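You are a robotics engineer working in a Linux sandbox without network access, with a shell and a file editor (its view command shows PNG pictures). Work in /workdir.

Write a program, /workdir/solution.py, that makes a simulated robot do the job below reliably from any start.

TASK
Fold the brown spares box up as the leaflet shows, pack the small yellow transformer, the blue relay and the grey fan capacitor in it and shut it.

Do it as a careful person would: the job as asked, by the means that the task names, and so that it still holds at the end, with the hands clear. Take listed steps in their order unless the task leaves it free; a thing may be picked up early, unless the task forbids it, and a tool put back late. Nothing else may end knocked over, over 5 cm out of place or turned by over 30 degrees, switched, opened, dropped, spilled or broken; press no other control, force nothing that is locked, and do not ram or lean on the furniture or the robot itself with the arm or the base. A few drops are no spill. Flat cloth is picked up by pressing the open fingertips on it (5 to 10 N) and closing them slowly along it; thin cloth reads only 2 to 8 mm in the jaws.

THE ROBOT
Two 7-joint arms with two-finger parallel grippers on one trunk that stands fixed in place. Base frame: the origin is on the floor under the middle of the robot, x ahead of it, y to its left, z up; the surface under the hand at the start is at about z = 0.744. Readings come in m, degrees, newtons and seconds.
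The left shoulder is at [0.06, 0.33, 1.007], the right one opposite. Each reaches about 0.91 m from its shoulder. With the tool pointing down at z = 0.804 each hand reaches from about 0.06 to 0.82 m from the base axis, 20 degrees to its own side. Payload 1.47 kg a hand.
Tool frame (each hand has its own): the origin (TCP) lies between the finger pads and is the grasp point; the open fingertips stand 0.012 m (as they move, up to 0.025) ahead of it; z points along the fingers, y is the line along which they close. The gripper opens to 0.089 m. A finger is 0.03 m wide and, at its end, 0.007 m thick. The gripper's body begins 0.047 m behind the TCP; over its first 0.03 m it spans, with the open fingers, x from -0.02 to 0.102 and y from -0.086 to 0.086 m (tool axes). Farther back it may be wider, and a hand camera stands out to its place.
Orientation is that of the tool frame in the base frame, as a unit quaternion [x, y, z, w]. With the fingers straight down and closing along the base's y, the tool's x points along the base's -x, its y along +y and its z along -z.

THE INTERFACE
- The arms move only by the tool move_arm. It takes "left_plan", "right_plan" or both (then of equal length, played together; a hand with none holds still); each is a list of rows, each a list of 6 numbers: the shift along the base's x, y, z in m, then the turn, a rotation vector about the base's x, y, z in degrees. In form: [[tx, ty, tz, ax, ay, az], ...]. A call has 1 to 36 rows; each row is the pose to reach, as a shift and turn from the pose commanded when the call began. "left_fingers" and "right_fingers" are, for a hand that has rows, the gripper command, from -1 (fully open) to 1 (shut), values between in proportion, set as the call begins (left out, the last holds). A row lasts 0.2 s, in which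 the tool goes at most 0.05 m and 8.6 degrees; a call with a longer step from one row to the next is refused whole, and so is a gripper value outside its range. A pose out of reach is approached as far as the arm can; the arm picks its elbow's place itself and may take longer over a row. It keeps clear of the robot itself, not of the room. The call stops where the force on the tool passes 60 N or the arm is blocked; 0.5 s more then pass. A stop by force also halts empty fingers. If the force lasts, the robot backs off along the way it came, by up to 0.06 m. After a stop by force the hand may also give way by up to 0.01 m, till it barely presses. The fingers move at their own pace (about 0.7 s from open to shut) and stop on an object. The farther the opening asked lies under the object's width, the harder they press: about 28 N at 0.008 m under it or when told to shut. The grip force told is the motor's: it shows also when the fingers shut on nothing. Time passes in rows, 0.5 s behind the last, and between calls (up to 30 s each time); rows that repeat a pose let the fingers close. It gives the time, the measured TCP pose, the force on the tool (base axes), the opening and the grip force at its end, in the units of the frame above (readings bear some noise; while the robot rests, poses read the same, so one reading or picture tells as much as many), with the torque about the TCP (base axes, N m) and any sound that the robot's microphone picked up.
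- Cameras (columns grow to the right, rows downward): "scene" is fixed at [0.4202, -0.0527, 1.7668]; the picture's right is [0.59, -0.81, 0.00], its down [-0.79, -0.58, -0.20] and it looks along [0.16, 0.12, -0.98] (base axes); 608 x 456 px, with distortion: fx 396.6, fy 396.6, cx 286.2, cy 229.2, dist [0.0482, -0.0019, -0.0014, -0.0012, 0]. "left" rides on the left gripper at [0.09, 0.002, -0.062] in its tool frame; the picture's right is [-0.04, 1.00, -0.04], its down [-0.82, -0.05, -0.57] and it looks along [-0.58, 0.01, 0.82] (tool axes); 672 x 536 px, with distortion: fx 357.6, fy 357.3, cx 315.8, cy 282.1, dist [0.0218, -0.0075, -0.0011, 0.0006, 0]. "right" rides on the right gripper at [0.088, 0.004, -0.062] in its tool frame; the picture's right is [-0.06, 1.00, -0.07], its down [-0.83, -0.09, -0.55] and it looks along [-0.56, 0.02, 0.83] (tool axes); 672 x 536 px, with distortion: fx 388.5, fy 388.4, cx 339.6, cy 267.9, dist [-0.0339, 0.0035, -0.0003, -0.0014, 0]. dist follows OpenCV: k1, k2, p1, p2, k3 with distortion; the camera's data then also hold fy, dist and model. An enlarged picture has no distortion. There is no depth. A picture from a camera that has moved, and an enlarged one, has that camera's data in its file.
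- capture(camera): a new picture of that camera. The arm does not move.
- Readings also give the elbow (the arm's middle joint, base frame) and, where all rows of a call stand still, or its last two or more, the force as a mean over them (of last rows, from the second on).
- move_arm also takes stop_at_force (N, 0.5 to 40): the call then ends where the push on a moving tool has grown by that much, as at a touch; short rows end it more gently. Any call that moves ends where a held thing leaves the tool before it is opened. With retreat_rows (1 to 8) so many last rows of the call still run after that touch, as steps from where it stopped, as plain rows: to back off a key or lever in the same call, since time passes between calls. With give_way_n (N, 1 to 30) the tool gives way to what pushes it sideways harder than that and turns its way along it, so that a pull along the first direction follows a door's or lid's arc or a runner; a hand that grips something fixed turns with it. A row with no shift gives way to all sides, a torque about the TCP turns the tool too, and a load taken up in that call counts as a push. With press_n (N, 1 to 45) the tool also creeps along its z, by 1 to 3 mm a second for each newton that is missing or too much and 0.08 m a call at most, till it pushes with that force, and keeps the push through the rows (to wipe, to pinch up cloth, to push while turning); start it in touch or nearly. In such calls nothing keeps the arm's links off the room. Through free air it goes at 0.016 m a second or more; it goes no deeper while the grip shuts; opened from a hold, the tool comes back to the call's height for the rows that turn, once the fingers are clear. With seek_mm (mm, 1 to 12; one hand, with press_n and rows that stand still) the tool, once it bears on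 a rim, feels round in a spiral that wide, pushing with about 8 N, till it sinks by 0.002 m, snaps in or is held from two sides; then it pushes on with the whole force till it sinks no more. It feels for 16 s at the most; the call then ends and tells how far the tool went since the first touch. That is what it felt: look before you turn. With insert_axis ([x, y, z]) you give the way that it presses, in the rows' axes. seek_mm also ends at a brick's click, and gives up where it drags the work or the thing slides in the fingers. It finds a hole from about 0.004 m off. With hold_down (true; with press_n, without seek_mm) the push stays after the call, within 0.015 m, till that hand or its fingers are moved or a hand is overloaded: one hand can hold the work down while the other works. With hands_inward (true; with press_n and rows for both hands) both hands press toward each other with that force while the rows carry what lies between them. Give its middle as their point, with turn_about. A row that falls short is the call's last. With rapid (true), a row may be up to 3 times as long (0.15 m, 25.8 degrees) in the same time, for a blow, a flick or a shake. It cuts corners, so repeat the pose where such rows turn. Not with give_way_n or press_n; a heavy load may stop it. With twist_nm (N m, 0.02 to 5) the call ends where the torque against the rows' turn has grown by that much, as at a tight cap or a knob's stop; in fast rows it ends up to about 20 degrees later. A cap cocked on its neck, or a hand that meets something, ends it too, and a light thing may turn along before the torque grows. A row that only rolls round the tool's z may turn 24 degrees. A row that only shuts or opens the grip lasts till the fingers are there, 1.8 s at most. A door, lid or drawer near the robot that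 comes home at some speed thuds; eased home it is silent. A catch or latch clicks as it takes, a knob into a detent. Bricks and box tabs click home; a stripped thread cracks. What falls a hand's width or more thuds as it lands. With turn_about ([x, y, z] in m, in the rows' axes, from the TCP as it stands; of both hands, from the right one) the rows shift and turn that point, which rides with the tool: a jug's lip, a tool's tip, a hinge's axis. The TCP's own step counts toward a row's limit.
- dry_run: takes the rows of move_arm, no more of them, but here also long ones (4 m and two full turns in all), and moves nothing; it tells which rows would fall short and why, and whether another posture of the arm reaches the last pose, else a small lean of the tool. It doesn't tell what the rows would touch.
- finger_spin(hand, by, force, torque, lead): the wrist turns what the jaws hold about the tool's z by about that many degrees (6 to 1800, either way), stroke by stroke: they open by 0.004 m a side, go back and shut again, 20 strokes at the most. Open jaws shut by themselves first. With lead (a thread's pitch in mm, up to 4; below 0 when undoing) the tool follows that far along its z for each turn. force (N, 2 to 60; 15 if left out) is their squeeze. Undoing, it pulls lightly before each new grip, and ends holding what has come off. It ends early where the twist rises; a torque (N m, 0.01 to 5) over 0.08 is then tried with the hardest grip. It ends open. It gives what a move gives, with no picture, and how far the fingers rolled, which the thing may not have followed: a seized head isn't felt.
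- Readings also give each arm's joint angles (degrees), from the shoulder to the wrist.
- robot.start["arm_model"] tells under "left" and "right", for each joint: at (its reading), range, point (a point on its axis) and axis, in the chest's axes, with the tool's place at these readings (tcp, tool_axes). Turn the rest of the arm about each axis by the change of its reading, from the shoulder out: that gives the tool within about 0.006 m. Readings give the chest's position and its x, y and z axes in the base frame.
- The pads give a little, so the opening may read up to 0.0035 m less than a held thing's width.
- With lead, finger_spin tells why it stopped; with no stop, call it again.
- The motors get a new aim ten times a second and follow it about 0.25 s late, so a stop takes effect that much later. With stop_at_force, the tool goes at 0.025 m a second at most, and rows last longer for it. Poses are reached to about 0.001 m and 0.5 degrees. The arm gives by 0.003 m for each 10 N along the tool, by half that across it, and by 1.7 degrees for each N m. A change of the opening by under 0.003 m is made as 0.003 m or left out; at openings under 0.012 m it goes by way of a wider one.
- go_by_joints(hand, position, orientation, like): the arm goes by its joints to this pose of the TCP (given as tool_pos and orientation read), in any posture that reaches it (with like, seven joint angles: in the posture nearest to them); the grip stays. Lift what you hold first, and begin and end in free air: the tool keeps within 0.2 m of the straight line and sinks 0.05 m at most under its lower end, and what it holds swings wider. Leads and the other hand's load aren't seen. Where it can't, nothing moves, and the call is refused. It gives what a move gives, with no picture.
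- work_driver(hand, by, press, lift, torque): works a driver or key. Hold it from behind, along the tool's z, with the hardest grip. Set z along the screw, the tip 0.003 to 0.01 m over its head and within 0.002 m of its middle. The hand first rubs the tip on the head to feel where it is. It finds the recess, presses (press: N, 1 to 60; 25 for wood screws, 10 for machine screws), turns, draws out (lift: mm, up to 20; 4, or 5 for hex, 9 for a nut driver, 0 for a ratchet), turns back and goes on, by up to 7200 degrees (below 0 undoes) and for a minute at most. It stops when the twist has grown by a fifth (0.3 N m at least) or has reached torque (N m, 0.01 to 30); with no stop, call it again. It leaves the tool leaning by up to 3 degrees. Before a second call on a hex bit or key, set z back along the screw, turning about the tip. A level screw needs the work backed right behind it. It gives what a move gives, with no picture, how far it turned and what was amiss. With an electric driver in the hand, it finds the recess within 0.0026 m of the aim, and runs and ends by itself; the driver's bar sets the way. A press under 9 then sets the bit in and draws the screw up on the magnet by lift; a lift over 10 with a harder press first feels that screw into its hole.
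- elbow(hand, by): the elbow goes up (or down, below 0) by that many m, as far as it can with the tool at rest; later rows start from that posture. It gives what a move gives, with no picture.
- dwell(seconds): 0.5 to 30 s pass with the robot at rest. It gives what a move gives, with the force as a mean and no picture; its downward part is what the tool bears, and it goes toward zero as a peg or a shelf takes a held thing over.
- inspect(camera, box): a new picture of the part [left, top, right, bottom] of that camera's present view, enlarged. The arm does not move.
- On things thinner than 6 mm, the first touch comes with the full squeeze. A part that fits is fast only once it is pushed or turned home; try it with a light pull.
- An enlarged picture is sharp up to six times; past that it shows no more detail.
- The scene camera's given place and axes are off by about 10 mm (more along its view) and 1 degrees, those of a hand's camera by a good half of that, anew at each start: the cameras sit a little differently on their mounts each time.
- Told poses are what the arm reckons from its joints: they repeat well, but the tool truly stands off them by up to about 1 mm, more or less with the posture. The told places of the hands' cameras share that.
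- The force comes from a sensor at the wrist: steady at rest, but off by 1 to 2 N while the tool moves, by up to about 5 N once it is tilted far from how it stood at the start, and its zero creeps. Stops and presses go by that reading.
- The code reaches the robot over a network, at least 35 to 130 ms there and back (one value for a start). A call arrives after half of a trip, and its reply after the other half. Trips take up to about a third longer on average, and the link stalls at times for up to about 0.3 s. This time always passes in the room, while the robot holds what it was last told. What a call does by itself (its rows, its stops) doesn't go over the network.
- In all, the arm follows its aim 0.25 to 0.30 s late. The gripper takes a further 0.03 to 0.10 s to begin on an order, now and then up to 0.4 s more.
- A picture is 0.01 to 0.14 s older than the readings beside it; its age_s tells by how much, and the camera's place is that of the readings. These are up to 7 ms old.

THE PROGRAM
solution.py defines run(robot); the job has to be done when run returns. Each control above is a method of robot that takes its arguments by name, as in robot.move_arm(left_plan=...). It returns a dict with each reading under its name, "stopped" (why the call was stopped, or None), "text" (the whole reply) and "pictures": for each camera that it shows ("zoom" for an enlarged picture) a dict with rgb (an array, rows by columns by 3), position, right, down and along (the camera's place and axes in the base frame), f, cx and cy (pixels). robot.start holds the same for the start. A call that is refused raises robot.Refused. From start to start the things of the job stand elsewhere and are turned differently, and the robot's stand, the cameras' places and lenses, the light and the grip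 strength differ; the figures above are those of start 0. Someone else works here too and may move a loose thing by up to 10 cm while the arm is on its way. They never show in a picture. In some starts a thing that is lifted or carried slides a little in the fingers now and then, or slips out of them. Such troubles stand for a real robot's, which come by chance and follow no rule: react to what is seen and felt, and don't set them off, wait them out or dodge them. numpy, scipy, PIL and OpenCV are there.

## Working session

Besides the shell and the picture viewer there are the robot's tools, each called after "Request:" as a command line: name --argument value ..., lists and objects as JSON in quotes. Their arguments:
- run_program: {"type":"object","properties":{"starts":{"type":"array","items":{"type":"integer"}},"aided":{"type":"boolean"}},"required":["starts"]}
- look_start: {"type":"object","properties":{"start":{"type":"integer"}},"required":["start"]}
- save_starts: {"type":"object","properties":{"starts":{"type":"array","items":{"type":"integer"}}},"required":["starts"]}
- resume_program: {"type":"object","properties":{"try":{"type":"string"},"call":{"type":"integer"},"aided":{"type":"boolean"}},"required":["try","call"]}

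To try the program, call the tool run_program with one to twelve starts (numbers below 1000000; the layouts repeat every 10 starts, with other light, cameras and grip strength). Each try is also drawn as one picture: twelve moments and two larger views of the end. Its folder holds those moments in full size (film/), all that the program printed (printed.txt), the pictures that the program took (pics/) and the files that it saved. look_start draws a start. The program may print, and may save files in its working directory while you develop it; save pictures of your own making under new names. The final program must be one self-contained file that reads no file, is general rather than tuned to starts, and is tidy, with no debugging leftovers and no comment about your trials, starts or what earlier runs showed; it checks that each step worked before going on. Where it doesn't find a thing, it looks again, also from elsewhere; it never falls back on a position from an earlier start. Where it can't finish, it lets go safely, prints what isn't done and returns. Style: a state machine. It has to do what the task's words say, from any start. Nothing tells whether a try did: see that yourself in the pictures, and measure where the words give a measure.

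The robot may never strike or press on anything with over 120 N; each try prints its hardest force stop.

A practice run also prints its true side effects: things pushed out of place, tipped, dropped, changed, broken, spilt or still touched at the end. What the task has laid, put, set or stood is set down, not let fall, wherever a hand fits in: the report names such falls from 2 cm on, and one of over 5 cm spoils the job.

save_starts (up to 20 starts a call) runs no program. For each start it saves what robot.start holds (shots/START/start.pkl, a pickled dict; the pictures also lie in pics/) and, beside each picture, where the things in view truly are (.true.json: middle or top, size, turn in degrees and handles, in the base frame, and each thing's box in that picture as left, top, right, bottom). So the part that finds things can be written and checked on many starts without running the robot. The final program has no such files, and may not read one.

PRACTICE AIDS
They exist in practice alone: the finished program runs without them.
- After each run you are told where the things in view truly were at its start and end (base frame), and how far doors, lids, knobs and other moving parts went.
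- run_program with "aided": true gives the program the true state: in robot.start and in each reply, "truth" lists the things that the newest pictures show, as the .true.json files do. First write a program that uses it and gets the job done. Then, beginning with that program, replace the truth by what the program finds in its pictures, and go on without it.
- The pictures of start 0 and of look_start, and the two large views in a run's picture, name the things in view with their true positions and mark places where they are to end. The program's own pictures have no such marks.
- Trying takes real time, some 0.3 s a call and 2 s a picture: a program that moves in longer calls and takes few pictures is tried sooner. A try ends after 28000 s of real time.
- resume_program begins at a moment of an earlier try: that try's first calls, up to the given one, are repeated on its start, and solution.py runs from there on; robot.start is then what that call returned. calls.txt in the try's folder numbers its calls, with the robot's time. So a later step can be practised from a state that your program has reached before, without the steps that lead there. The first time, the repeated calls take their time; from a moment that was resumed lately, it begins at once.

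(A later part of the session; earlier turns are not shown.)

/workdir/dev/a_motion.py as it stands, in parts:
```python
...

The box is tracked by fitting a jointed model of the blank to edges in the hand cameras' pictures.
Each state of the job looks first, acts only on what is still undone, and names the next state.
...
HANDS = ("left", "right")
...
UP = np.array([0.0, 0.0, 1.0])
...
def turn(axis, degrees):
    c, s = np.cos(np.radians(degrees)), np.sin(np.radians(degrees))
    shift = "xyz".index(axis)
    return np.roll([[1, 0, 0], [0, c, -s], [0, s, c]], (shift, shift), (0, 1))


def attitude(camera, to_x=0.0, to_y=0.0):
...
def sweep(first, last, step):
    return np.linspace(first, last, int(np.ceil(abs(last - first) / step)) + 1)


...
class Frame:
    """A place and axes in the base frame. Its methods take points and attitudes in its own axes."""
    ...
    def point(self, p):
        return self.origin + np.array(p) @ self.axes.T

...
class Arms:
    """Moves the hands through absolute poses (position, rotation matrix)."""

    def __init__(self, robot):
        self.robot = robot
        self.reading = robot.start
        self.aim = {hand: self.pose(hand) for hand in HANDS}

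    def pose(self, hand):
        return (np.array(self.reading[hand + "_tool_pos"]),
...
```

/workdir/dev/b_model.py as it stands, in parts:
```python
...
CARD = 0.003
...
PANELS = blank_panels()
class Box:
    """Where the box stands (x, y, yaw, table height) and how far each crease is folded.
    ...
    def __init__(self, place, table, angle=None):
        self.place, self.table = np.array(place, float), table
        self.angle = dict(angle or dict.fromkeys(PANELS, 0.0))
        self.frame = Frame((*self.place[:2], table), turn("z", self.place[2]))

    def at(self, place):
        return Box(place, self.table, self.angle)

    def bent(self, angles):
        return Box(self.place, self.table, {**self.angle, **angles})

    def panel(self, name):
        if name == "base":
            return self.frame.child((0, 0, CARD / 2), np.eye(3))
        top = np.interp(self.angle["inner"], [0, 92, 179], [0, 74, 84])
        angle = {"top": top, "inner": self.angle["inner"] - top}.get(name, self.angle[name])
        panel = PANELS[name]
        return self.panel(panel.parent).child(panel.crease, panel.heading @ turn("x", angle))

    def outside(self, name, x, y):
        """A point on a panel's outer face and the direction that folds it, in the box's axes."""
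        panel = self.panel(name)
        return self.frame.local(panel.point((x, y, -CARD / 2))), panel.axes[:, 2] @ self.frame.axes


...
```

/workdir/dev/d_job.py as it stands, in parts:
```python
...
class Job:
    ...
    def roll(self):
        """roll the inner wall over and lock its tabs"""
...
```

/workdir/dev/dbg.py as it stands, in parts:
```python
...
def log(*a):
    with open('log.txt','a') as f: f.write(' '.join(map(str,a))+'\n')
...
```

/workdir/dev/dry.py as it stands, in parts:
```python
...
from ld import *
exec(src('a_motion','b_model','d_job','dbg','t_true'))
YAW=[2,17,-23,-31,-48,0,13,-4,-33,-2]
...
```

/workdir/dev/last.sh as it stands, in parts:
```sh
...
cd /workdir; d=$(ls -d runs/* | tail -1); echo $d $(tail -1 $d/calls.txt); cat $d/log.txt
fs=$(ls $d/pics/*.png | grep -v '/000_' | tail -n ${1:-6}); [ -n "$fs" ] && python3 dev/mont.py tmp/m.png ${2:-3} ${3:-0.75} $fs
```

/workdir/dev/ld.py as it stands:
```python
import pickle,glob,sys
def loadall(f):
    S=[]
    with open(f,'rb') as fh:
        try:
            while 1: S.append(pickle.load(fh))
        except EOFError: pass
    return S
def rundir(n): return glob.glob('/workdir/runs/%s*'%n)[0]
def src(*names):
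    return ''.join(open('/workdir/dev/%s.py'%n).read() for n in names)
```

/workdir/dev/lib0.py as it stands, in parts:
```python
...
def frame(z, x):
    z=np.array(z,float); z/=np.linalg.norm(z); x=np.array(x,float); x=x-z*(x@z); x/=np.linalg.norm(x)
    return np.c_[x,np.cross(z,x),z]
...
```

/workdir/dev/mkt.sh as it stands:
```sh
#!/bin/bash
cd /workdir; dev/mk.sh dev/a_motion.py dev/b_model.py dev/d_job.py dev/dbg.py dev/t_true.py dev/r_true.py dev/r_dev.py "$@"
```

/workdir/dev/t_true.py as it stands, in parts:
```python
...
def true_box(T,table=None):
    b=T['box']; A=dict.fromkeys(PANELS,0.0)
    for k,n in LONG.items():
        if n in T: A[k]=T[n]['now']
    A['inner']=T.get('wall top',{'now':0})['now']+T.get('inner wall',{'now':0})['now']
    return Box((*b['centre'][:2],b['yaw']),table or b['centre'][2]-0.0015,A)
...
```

```bash
cd /workdir; cat > dev/data.py <<'E'
import sys; sys.path.insert(0,'/workdir/dev')
from ld import *
import json,os,time
exec(src('a_motion','b_model','t_true'))
np.set_printoptions(precision=3,suppress=True,linewidth=200)
def load(f):
    c=json.load(open(f.replace('.png','.json'))); c['rgb']=cv2.imread(f)[:,:,::-1].copy(); return c
def looks(run):
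    d=rundir(run); L=loadall(d+'/looks.pkl'); F=sorted(f for f in glob.glob(d+'/pics/*.png') if not os.path.basename(f).startswith('000') and 'scene' not in f)
    for l in L:
        for v in l['views']: v['file']=F[v['n']]; assert v['hand'] in v['file']
    return L
def tile(ims,cols,f,scale=1):
    ims=list(ims)+[ims[0]*0]*(-len(ims)%cols)
    o=np.vstack([np.hstack(ims[i:i+cols]) for i in range(0,len(ims),cols)])
    if scale!=1: o=cv2.resize(o,None,fx=scale,fy=scale,interpolation=cv2.INTER_AREA)
    cv2.imwrite('/workdir/tmp/%s.png'%f,o[...,::-1] if o.ndim==3 else o)
E
python3 - <<'E'
exec(open('/workdir/dev/data.py').read())
L=looks('053_start4')
tile([load(v['file'])['rgb'] for i in (19,20,23,25,29,35) for v in L[i]['views']],4,'a',0.72)
E
```

```text
(no output)
```

View /workdir/tmp/a.png

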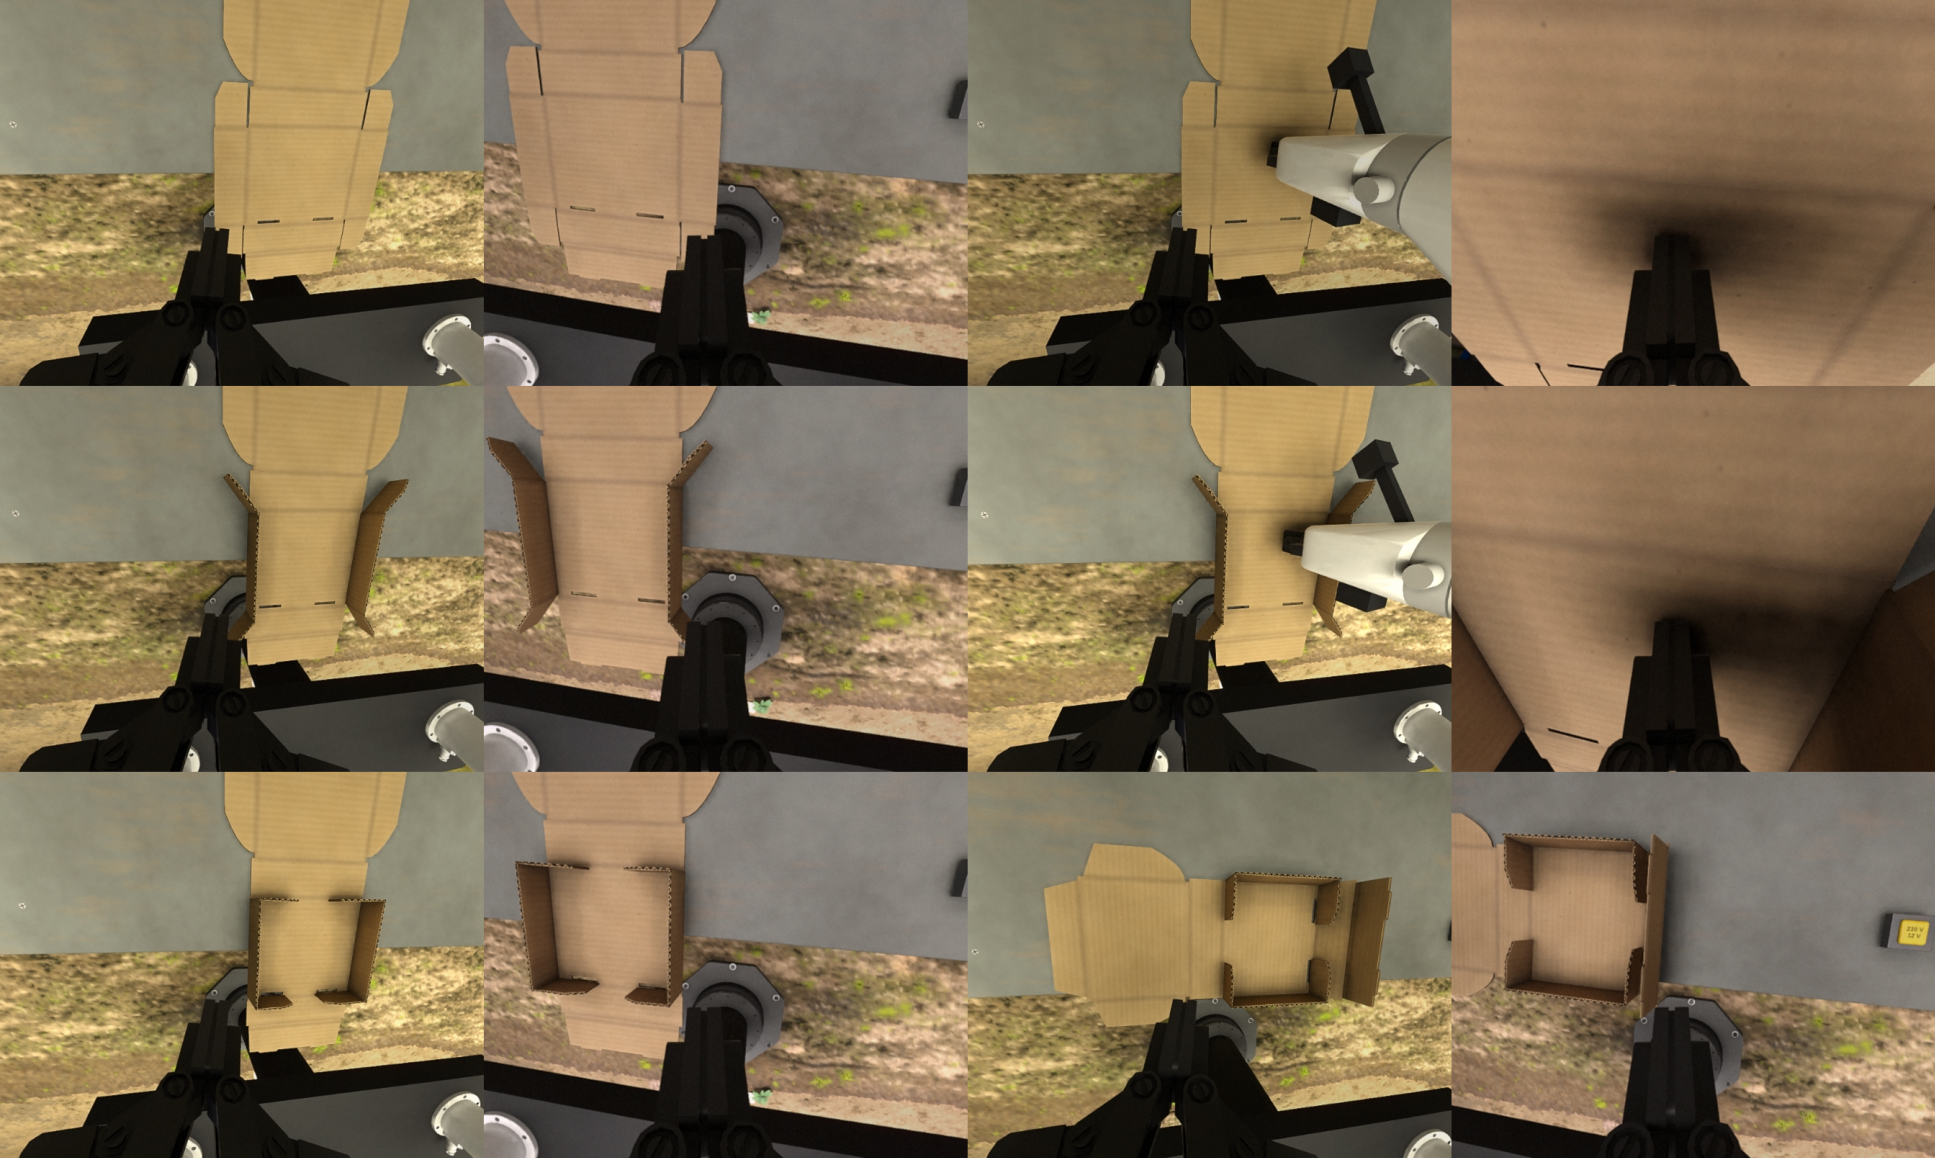

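```bash
cd /workdir; python3 - <<'E'
exec(open('/workdir/dev/data.py').read())
L=looks('053_start6'); T=[l for l in L if l['kind']=='track']; P=[l for l in L if l['kind']=='part']
pick=[[l for l in T if len(l['creases'])==4 and 'lid' in l['creases']][k] for k in (0,1)]+T[-2:]+[P[0],P[-1]]
tile([load(v['file'])['rgb'] for l in pick for v in l['views']],4,'a',0.72)
E
```

```text
(no output)
```

View /workdir/tmp/a.png

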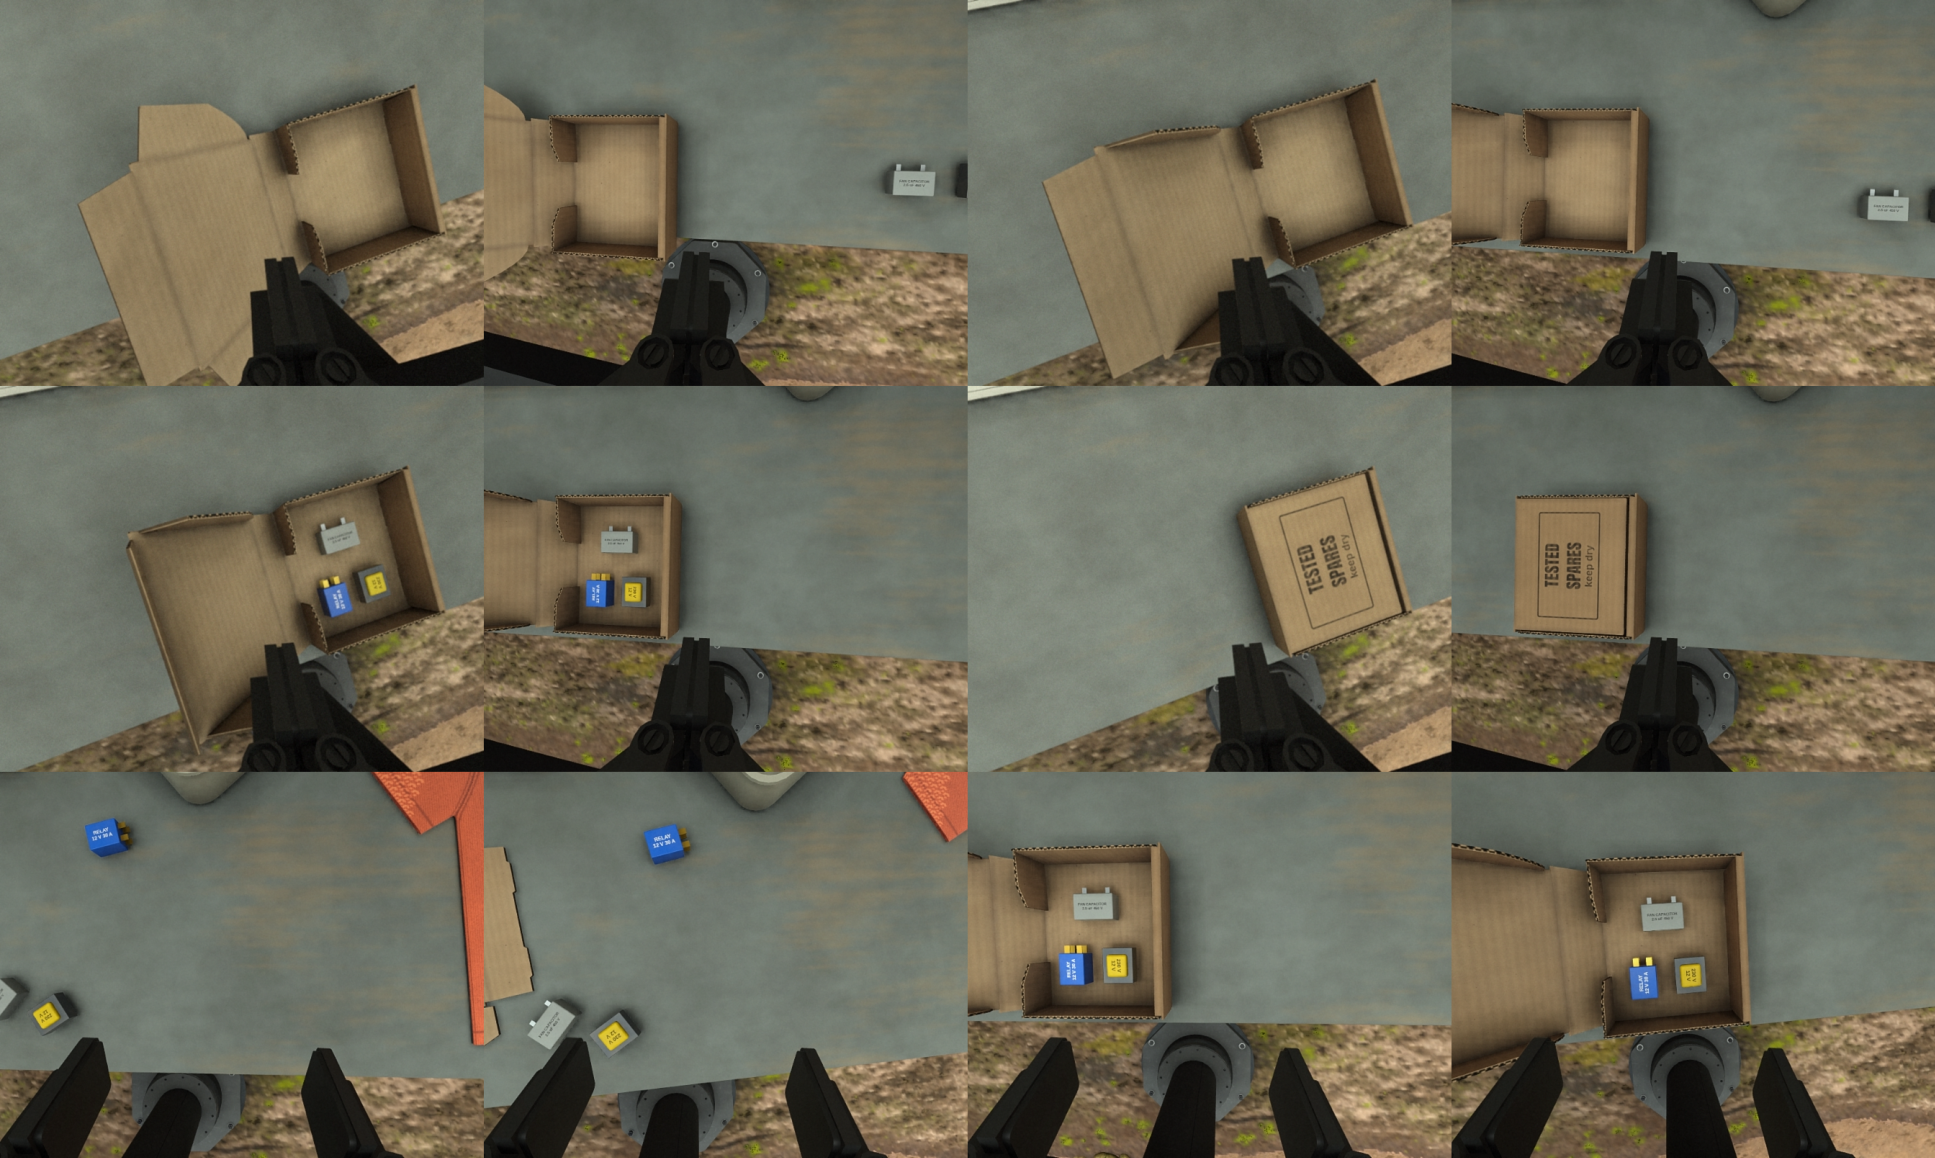

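```bash
cd /workdir; python3 - <<'E'
s=open('dev/a_motion.py').read()
s=s.replace('''    c, s = np.cos(np.radians(degrees)), np.sin(np.radians(degrees))
    shift = "xyz".index(axis)
    return np.roll([[1, 0, 0], [0, c, -s], [0, s, c]], (shift, shift), (0, 1))
''','''    c, s = np.cos(np.radians(degrees)), np.sin(np.radians(degrees))
    return np.array({"x": ((1, 0, 0), (0, c, -s), (0, s, c)),
                     "y": ((c, 0, s), (0, 1, 0), (-s, 0, c)),
                     "z": ((c, -s, 0), (s, c, 0), (0, 0, 1))}[axis])
''')
open('dev/a_motion.py','w').write(s)
s=open('dev/b_model.py').read()
s=s.replace('''turn("z", self.place[2]))

    def at''','''turn("z", self.place[2]))
        self._panels = {"base": self.frame.child((0, 0, CARD / 2), np.eye(3))}

    def at''')
a=s.index('    def panel(self, name):'); b=s.index('    def outside(')
s=s[:a]+'''    def fold(self, name):
        """The angle between a panel and its parent."""
        if name not in ("top", "inner"):
            return self.angle[name]
        top = np.interp(self.angle["inner"], [0, 45, 110, 179], [0, 42, 58, 80])
        return top if name == "top" else self.angle["inner"] - top

    def panel(self, name):
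        if name not in self._panels:
            parent, crease, heading, _ = PANELS[name]
            self._panels[name] = self.panel(parent).child(crease, heading @ turn("x", self.fold(name)))
        return self._panels[name]

'''+s[b:]
open('dev/b_model.py','w').write(s)
E
cat > dev/c_sight.py <<'E'


# ---------------------------------------------------------------- seeing

class View:
    """A hand camera's picture. Its edges are kept as a field of doubled gradient directions."""

    CONTRASTS = np.float32([[0.33, 1.0, -0.8], [0.33, 0.0, 1.6], [0.33, -1.0, -0.8]])

    def __init__(self, picture, hand, mounts):
        self.hand, self.mounts = hand, mounts
        self.told = Frame(picture["position"], np.c_[picture["right"], picture["down"], picture["along"]])
        self.focal = np.array([picture["f"], picture.get("fy", picture["f"])])
        self.centre = np.array([picture["cx"], picture["cy"]])
        self.distortion = picture.get("dist", np.zeros(5))
        rgb = cv2.GaussianBlur(np.float32(picture["rgb"]), (0, 0), 0.7)
        self.colour = np.log(rgb / np.median(rgb) + 0.1) @ self.CONTRASTS  # light, warm, green
        gx, gy = (cv2.Sobel(self.colour, cv2.CV_32F, *order, scale=1 / 8) for order in ((1, 0), (0, 1)))
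        xx, yy, xy = ((a * b).sum(axis=2) for a, b in ((gx, gx), (gy, gy), (gx, gy)))
        energy = 2.75 * cv2.GaussianBlur(xx + yy, (0, 0), 2) + 0.03 ** 2
        black = cv2.erode(np.uint8(rgb.max(axis=2) < 0.33 * np.median(rgb)), np.ones((9, 9)))
        clear = 1 - np.float32(cv2.dilate(black, np.ones((19, 19))))
        self._fields = {0: np.dstack([(xx - yy) / energy * clear, 2 * xy / energy * clear, clear])}

    @property
    def camera(self):
        mount = self.mounts[self.hand]
        return self.told.child(mount[:3], cv2.Rodrigues(np.radians(mount[3:]))[0])

    def project(self, points):
        local = self.camera.local(points)
        x, y = (np.clip(local[..., i] / np.maximum(local[..., 2], 0.001), -2, 2) for i in (0, 1))
        k1, k2, p1, p2, k3 = self.distortion
        r2 = x * x + y * y
        gain = 1 + r2 * (k1 + r2 * (k2 + r2 * k3)) + 2 * (p1 * y + p2 * x)
        return self.centre + self.focal * np.stack([x * gain + p2 * r2, y * gain + p1 * r2], axis=-1)

    def trace(self, points, tangents):
        """Pixels of points on edges, the edges' normals there and their pixels per mm."""
        pixels = self.project(points)
        along = self.project(points + 0.001 * tangents) - pixels
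        scale = np.linalg.norm(along, axis=-1) + 1e-9
        return pixels, along[..., ::-1] * (1, -1) / scale[..., None], scale

    def match(self, pixels, normals, blur=0, doubt=0.0):
        """About 1 where the picture has such an edge, -doubt where it has none, 0 where it is hidden."""
        if blur not in self._fields:
            self._fields[blur] = cv2.GaussianBlur(self._fields[0], (0, 0), blur)
            self._fields[blur][..., :2] *= np.hypot(1, blur)
        field = read(self._fields[blur], pixels)
        nx, ny = normals[..., 0], normals[..., 1]
        return field[..., 0] * (nx * nx - ny * ny) + field[..., 1] * 2 * nx * ny - doubt * field[..., 2]

    def support(self, points, tangents, blur=0, doubt=0.0):
        """How well each row of edge points lies on the picture's edges."""
        pixels, normals, scale = self.trace(points, tangents)
        return (self.match(pixels, normals, blur, doubt) * np.minimum(scale, 1)).sum(axis=-1)


def read(image, pixels):
    grid = np.float32(pixels).reshape(-1, *pixels.shape[-2:]) if pixels.size else np.zeros((1, 1, 2), "f")
    return np.resize(cv2.remap(image, grid, None, cv2.INTER_LINEAR), (*pixels.shape[:-1], 3))


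def placed(places, points, moving=True):
    """Points, given in a thing's own axes, at each of many places (x, y, yaw)."""
    c, s = np.cos(np.radians(places[:, 2:3])), np.sin(np.radians(places[:, 2:3]))
    x, y, z = np.moveaxis(points, -1, 0)
    return np.stack([c * x - s * y + moving * places[:, :1], s * x + c * y + moving * places[:, 1:2], z + 0 * c], -1)


def search(score, guesses, step, blurs):
    """Narrows guesses, about `step` apart, down to the one that scores best on ever sharper edges."""
    dice = np.random.default_rng(0)
    for blur in blurs:
        scores = np.concatenate([score(part, blur) for part in np.array_split(guesses, len(guesses) // 500 + 1)])
        best = guesses[np.argsort(-scores)[:30]]
        jitter = dice.normal(size=(600, len(step))) * step * 0.45 * blur / blurs[0]
        guesses = np.vstack([best, np.repeat(best, 20, axis=0) + jitter])
    return best[0], scores.max()


def grid(centre, reach, step):
    axes = [c + s * np.arange(-round(r / s), round(r / s) + 1) for c, r, s in zip(centre, reach, step)]
    return np.stack(np.meshgrid(*axes, indexing="ij"), axis=-1).reshape(-1, len(axes))


class Rim(NamedTuple):
    """Points round a panel with their outward normals, and the panel's bounding lines."""
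    points: np.ndarray
    outward: np.ndarray
    creased: np.ndarray
    lines: np.ndarray


def panel_rim(name):
    outline = PANELS[name].outline
    points, outward, lines = [], [], []
    for a, b in zip(outline, np.roll(outline, -1, axis=0)):
        normal = (b - a)[::-1] * (1, -1) / np.linalg.norm(b - a)
        normal *= np.sign(normal @ (a - outline.mean(axis=0)))
        lines.append((*normal, normal @ a))
        count = round(np.linalg.norm(b - a) / 0.004)
        points += [(*(a + (b - a) * (i + 0.5) / count), 0) for i in range(count)]
        outward += [(*normal, 0)] * count
    points, outward = np.array(points), np.array(outward)
    own = np.ones(len(points), bool)
    for child in PANELS.values():
        if child.parent == name:
            own &= np.abs(Frame(child.crease, child.heading).local(points)[:, 1]) > 0.001
    return Rim(points[own], outward[own], np.abs(points[own, 1]) < 1e-6, np.array(lines))


RIMS = {name: panel_rim(name) for name in PANELS}


def box_edges(box, eye):
    """The points of the box's outlines and folds that show from `eye`: panel -> (points, tangents)."""
    edges = {}
    for name, rim in RIMS.items():
        sight = box.panel(name).local(eye) - rim.points
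        face = np.sign(sight[:, 2])
        rim_shows = ((sight * rim.outward).sum(axis=1) > 0) & ~rim.creased
        offset = np.c_[0 * face, rim.creased * (face > 0), np.where(rim_shows, -face, face)] * CARD / 2
        keep = ~rim.creased | (abs(box.fold(name)) > 35)
        edges[name] = (rim.points + offset)[keep], np.cross(UP, rim.outward)[keep]
    points, _ = in_room(box, edges)
    shows = np.ones(len(points), bool)
    for name, rim in RIMS.items():
        start, end = box.panel(name).local(points), box.panel(name).local(eye)
        share = start[:, 2:] / (start[:, 2:] - end[2])
        hit = (start + share * (end - start))[:, :2]
        inside = (hit @ rim.lines[:, :2].T < rim.lines[:, 2]).all(axis=1)
        shows &= ~(inside & (share[:, 0] > 0) & (share[:, 0] < 1))
    ends = np.cumsum([len(p) for p, _ in edges.values()])
    return {name: (p[keep], t[keep]) for (name, (p, t)), keep in zip(edges.items(), np.split(shows, ends))}


def in_room(box, edges):
    return (np.vstack([box.panel(name).point(points) for name, (points, _) in edges.items()]),
            np.vstack([tangents @ box.panel(name).axes.T for name, (_, tangents) in edges.items()]))


class Sight:
    """Finds the box, the table's edge and the parts."""

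    DOUBT = 0.25

    def __init__(self, robot):
        self.robot = robot
        self.mounts = {hand: np.zeros(6) for hand in HANDS}  # corrections of the told cameras: m, degrees

    def shoot(self, hand):
        return View(self.robot.capture(camera=hand)["pictures"][hand], hand, self.mounts)

    @staticmethod
    def outline(box, view):
        return in_room(box, box_edges(box, view.camera.origin))

    def score(self, box, views, blur):
        return sum(view.support(*self.outline(box, view), blur, self.DOUBT) for view in views)

    def agreement(self, box, views):
        """The share of the box's edges that the pictures bear out."""
        found = np.concatenate([view.match(*view.trace(*self.outline(box, view))[:2], 1, self.DOUBT) for view in views])
        return np.sum(found > 0) / max(np.count_nonzero(found), 100)

    def locate(self, box, views, reach):
        """Looks for the box, folded as it is, within `reach` (x, y, yaw) of its place."""
        outlines = [self.outline(box, view) for view in views]
        outlines = [(box.frame.local(p) + box.table * UP, t @ box.frame.axes) for p, t in outlines]

        def score(places, blur):
            return sum(view.support(placed(places, p[::3]), placed(places, t[::3], False), blur)
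                       for view, (p, t) in zip(views, outlines))

        step = 0.011, 0.011, 4
        return box.at(search(score, grid(box.place, reach, step), step, (6, 3, 1.5))[0])

    def fit(self, box, views, creases, spans, cameras=False):
        """Pulls the box's edges onto the picture's, which are looked for `spans` pixels around."""
        def unpack(x):
            self.mounts.update(left=x[4:10], right=x[10:16])
            return Box(x[:3], x[3], {**box.angle, **dict(zip(creases, x[16:]))})

        first = np.r_[box.place, box.table, self.mounts["left"], self.mounts["right"], [box.angle[c] for c in creases]]
        leeway = np.r_[0.02, 0.02, 10, 0, np.tile(np.repeat([0.006, 0.7], 3), 2) * cameras, [8] * len(creases)]
        knobs = np.diag(leeway)[leeway > 0]
        change = np.zeros(len(knobs))
        for span in spans:
            now = unpack(first + change @ knobs)
            marks = []
            for view in views:
                edges = box_edges(now, view.camera.origin)
                pixels, normals, scale = view.trace(*in_room(now, edges))
                steps = np.linspace(-span, span, 41)
                across = pixels[:, None] + steps[:, None] * normals[:, None]
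                strength = sum(view.match(across + side * normals[:, None, ::-1] * (1, -1), normals[:, None])
                               for side in (-3, -1.5, 0, 1.5, 3)) / 5
                strength *= 1 - 0.6 * (steps / span) ** 2
                weight = np.clip(strength.max(axis=1) - 0.15, 0, 1) * np.minimum(scale, 1)
                marks.append((view, edges, pixels + steps[strength.argmax(axis=1), None] * normals, normals, weight))

            def misses(change):
                trial = unpack(first + change @ knobs)
                return np.concatenate([((view.project(in_room(trial, edges)[0]) - found) * normals).sum(axis=1)
                                       for view, edges, found, normals, _ in marks])

            miss = misses(change)
            slope = np.array([misses(change + nudge) - miss for nudge in 0.01 * np.eye(len(knobs))]).T / 0.01
            step = np.zeros(len(knobs))
            for _ in range(4):
                weight = np.concatenate([mark[-1] for mark in marks]) / (1 + (3 * (miss + slope @ step) / span) ** 2) / span
                step = -np.linalg.solve(slope.T * weight @ slope + np.eye(len(knobs)), slope.T * weight @ miss + change)
            change += step
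        return unpack(first + change @ knobs)

    def find_blank(self, views, box):
        return self.locate(box, views[-2:], (0.16, 0.25, 180))

    def calibrate(self, views, box):
        return self.fit(box, views, (), (14, 12, 9, 6, 4, 3, 2), cameras=True)

    def track(self, box, views, creases):
        box = self.fit(self.locate(box, views, (0.04, 0.04, 12)), views, (), (4, 3))
        for name in creases:
            lowest, highest = -75 if "ear" in name else 0, 180 if name == "inner" else 114
            box = max((box.bent({name: a}) for a in sweep(lowest, highest, 2.5)),
                      key=lambda trial: self.score(trial, views, 1.5))
        return self.fit(box, views, creases, (4, 3, 2))
E
cat >> dev/data.py <<'E'
exec(src('c_sight'))
def mkviews(l,S):
    out=[]
    for v in l['views']:
        p=load(v['file']); w=View(p,v['hand'],S.mounts); w.rgb=p['rgb']; out.append(w)
    return out
def draw(view,box=None,P=None,z=1,crop=None):
    im=cv2.resize(view.rgb,None,fx=z,fy=z,interpolation=cv2.INTER_CUBIC)
    p,t=P if box is None else Sight.outline(box,view); px,n,_=view.trace(p,t); m=view.match(px,n,1,0.25)
    for q,k in zip((px+0.5)*z-0.5,m): cv2.circle(im,tuple(np.int32(q*16)),12 if z<2 else 18,(0,255,0) if k>0 else (255,0,0) if k<0 else (0,128,255),-1,cv2.LINE_AA,4)
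    if crop is not None:
        c=view.project(np.array(crop[0]))*z; im=cv2.getRectSubPix(im,crop[1],tuple(np.round(c)))
    return im
def calibrated(run,L=None):
    L=L or looks(run); S=Sight(None); l=[l for l in L if l['kind']=='calibrate'][0]; V=mkviews(l,S)
    return S,S.calibrate(V,true_box(l['T'],l['prior'][1])),V
E
python3 - <<'E'
exec(open('/workdir/dev/data.py').read())
ims=[]
for run in ('053_start1','053_start4','053_start6','053_start9','043_start3','038'):
    L=looks(run); S=Sight(None); t=time.time(); b=S.find_blank(mkviews(L[0],S),Box((0.6,0.18,0),0.744)); t1=time.time(); V=mkviews(L[1],S)
    c=S.calibrate(V,Box(b.place,L[1]['prior'][1])); print(run,b.place,c.place,true_box(L[0]['T']).place,'%.1f %.1f'%(t1-t,time.time()-t1),np.array([S.agreement(c,[v]) for v in V]))
    print('   ',*[np.round(m*([1000]*3+[1]*3),1) for m in S.mounts.values()])
    if run=='053_start1': ims=[draw(v,c) for v in V]
tile(ims,3,'a',0.9)
E
```

```text
053_start1 [ 0.598  0.138 17.538] [ 0.599  0.143 17.447] [ 0.599  0.141 17.   ] 4.5 0.5 [0.954 0.866 0.954 0.947 0.957 0.902]
    [ 0.  -3.5  3.9 -0.1 -0.5 -0.1] [-4.  -1.   3.4 -0.3  0.3 -0. ]
053_start4 [  0.596   0.094 -47.849] [  0.596   0.091 -48.409] [  0.596   0.092 -48.   ] 4.8 0.6 [0.938 0.84  0.871 0.936 0.862 0.906]
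    [ 1.2 -0.9 -7.7 -0.1 -0.1  0.3] [ 0.6 -2.4 12.9 -0.4  0.5 -0.1]
053_start6 [ 0.574  0.315 12.659] [ 0.575  0.323 12.863] [ 0.575  0.323 13.   ] 4.8 0.5 [0.939 0.945 0.945 0.91  0.988 0.87 ]
    [-3.8 -0.8 -2.6 -0.2 -0.  -0.2] [-1.8  3.7 -6.9 -0.2  0.5  0. ]
053_start9 [ 0.627  0.143 -2.044] [ 0.628  0.141 -1.828] [ 0.629  0.14  -2.   ] 4.4 0.5 [0.931 0.    0.972 0.927 0.966 0.913]
    [ 5.4  1.4 -2.1 -0.2  0.1 -0.4] [ 1.5 -2.7  1.8 -0.   0.4  0.2]
043_start3 [  0.614   0.265 -31.861] [  0.619   0.263 -31.109] [  0.619   0.263 -31.   ] 4.4 0.5 [0.921 0.    0.94  0.932 0.955 0.917]
    [ 0.1 -4.7  8.6 -0.2  0.4 -0.8] [-1.  -8.5  0.7 -0.2  0.7 -0.3]
038 [0.629 0.157 1.409] [0.629 0.161 2.13 ] [0.628 0.159 2.   ] 4.1 0.5 [0.933 0.889 0.954 0.923 0.973 0.93 ]
    [ 0.3  1.  -5.1 -0.3 -0.2 -0.6] [-6.3 -1.2 -4.5  0.2  0.5 -0.4]
```

View /workdir/tmp/a.png

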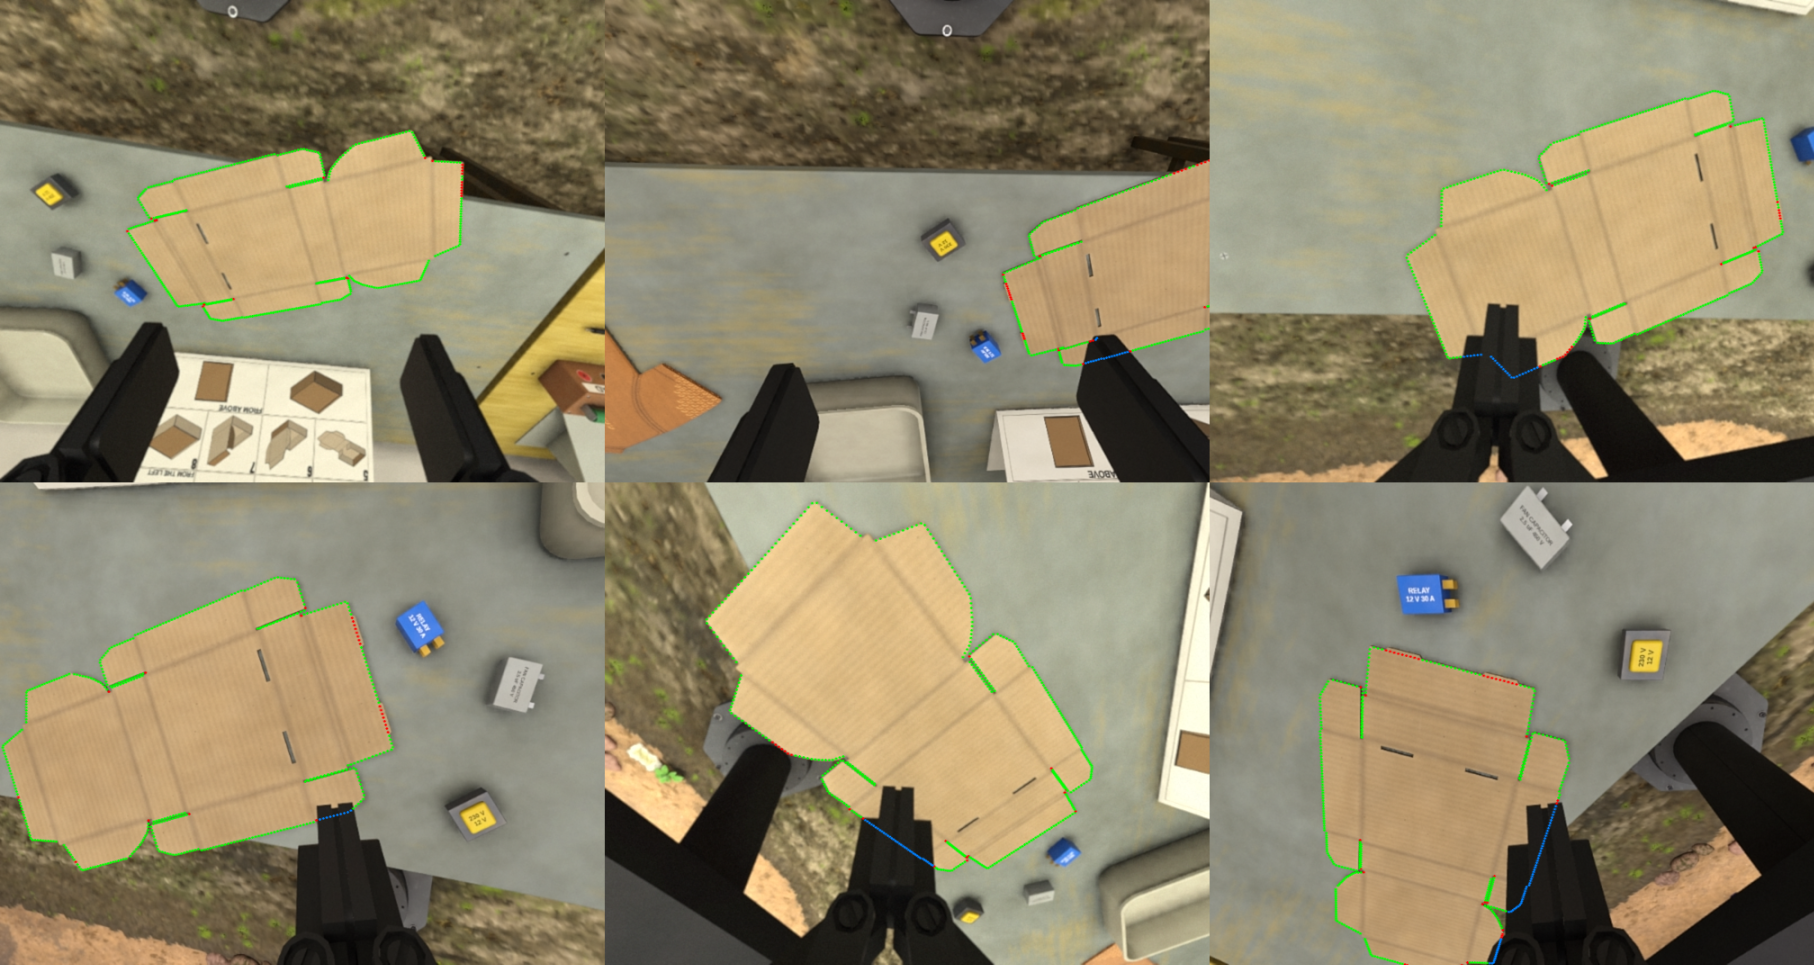

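```bash
cd /workdir; ls dev; wc -l dev/*.py
```

```text
a_motion.py
b.sh
b_model.py
brief.sh
c_sight.py
calls.py
d_job.py
data.py
dbg.py
dry.py
e1.py
e2.py
e2b.py
e3.py
e4.py
e5.py
e6.py
edges0.py
fold.py
fold_v1.py
joints.py
last.sh
ld.py
lib0.py
mk.sh
mkt.sh
mont.py
motion.py
r_dev.py
r_true.py
resume.py
s.py
shutlog.py
t_true.py
tips.py
vis0.py
   212 dev/a_motion.py
    91 dev/b_model.py
   230 dev/c_sight.py
     7 dev/calls.py
   731 dev/d_job.py
    33 dev/data.py
    76 dev/dbg.py
    36 dev/dry.py
    21 dev/e1.py
     9 dev/e2.py
    11 dev/e2b.py
    17 dev/e3.py
    11 dev/e4.py
     8 dev/e5.py
     9 dev/e6.py
    21 dev/edges0.py
   369 dev/fold.py
   369 dev/fold_v1.py
    10 dev/joints.py
    11 dev/ld.py
    75 dev/lib0.py
    11 dev/mont.py
   125 dev/motion.py
    30 dev/r_dev.py
     3 dev/r_true.py
    22 dev/resume.py
    20 dev/s.py
    14 dev/shutlog.py
    28 dev/t_true.py
    14 dev/tips.py
    24 dev/vis0.py
  2648 total
```

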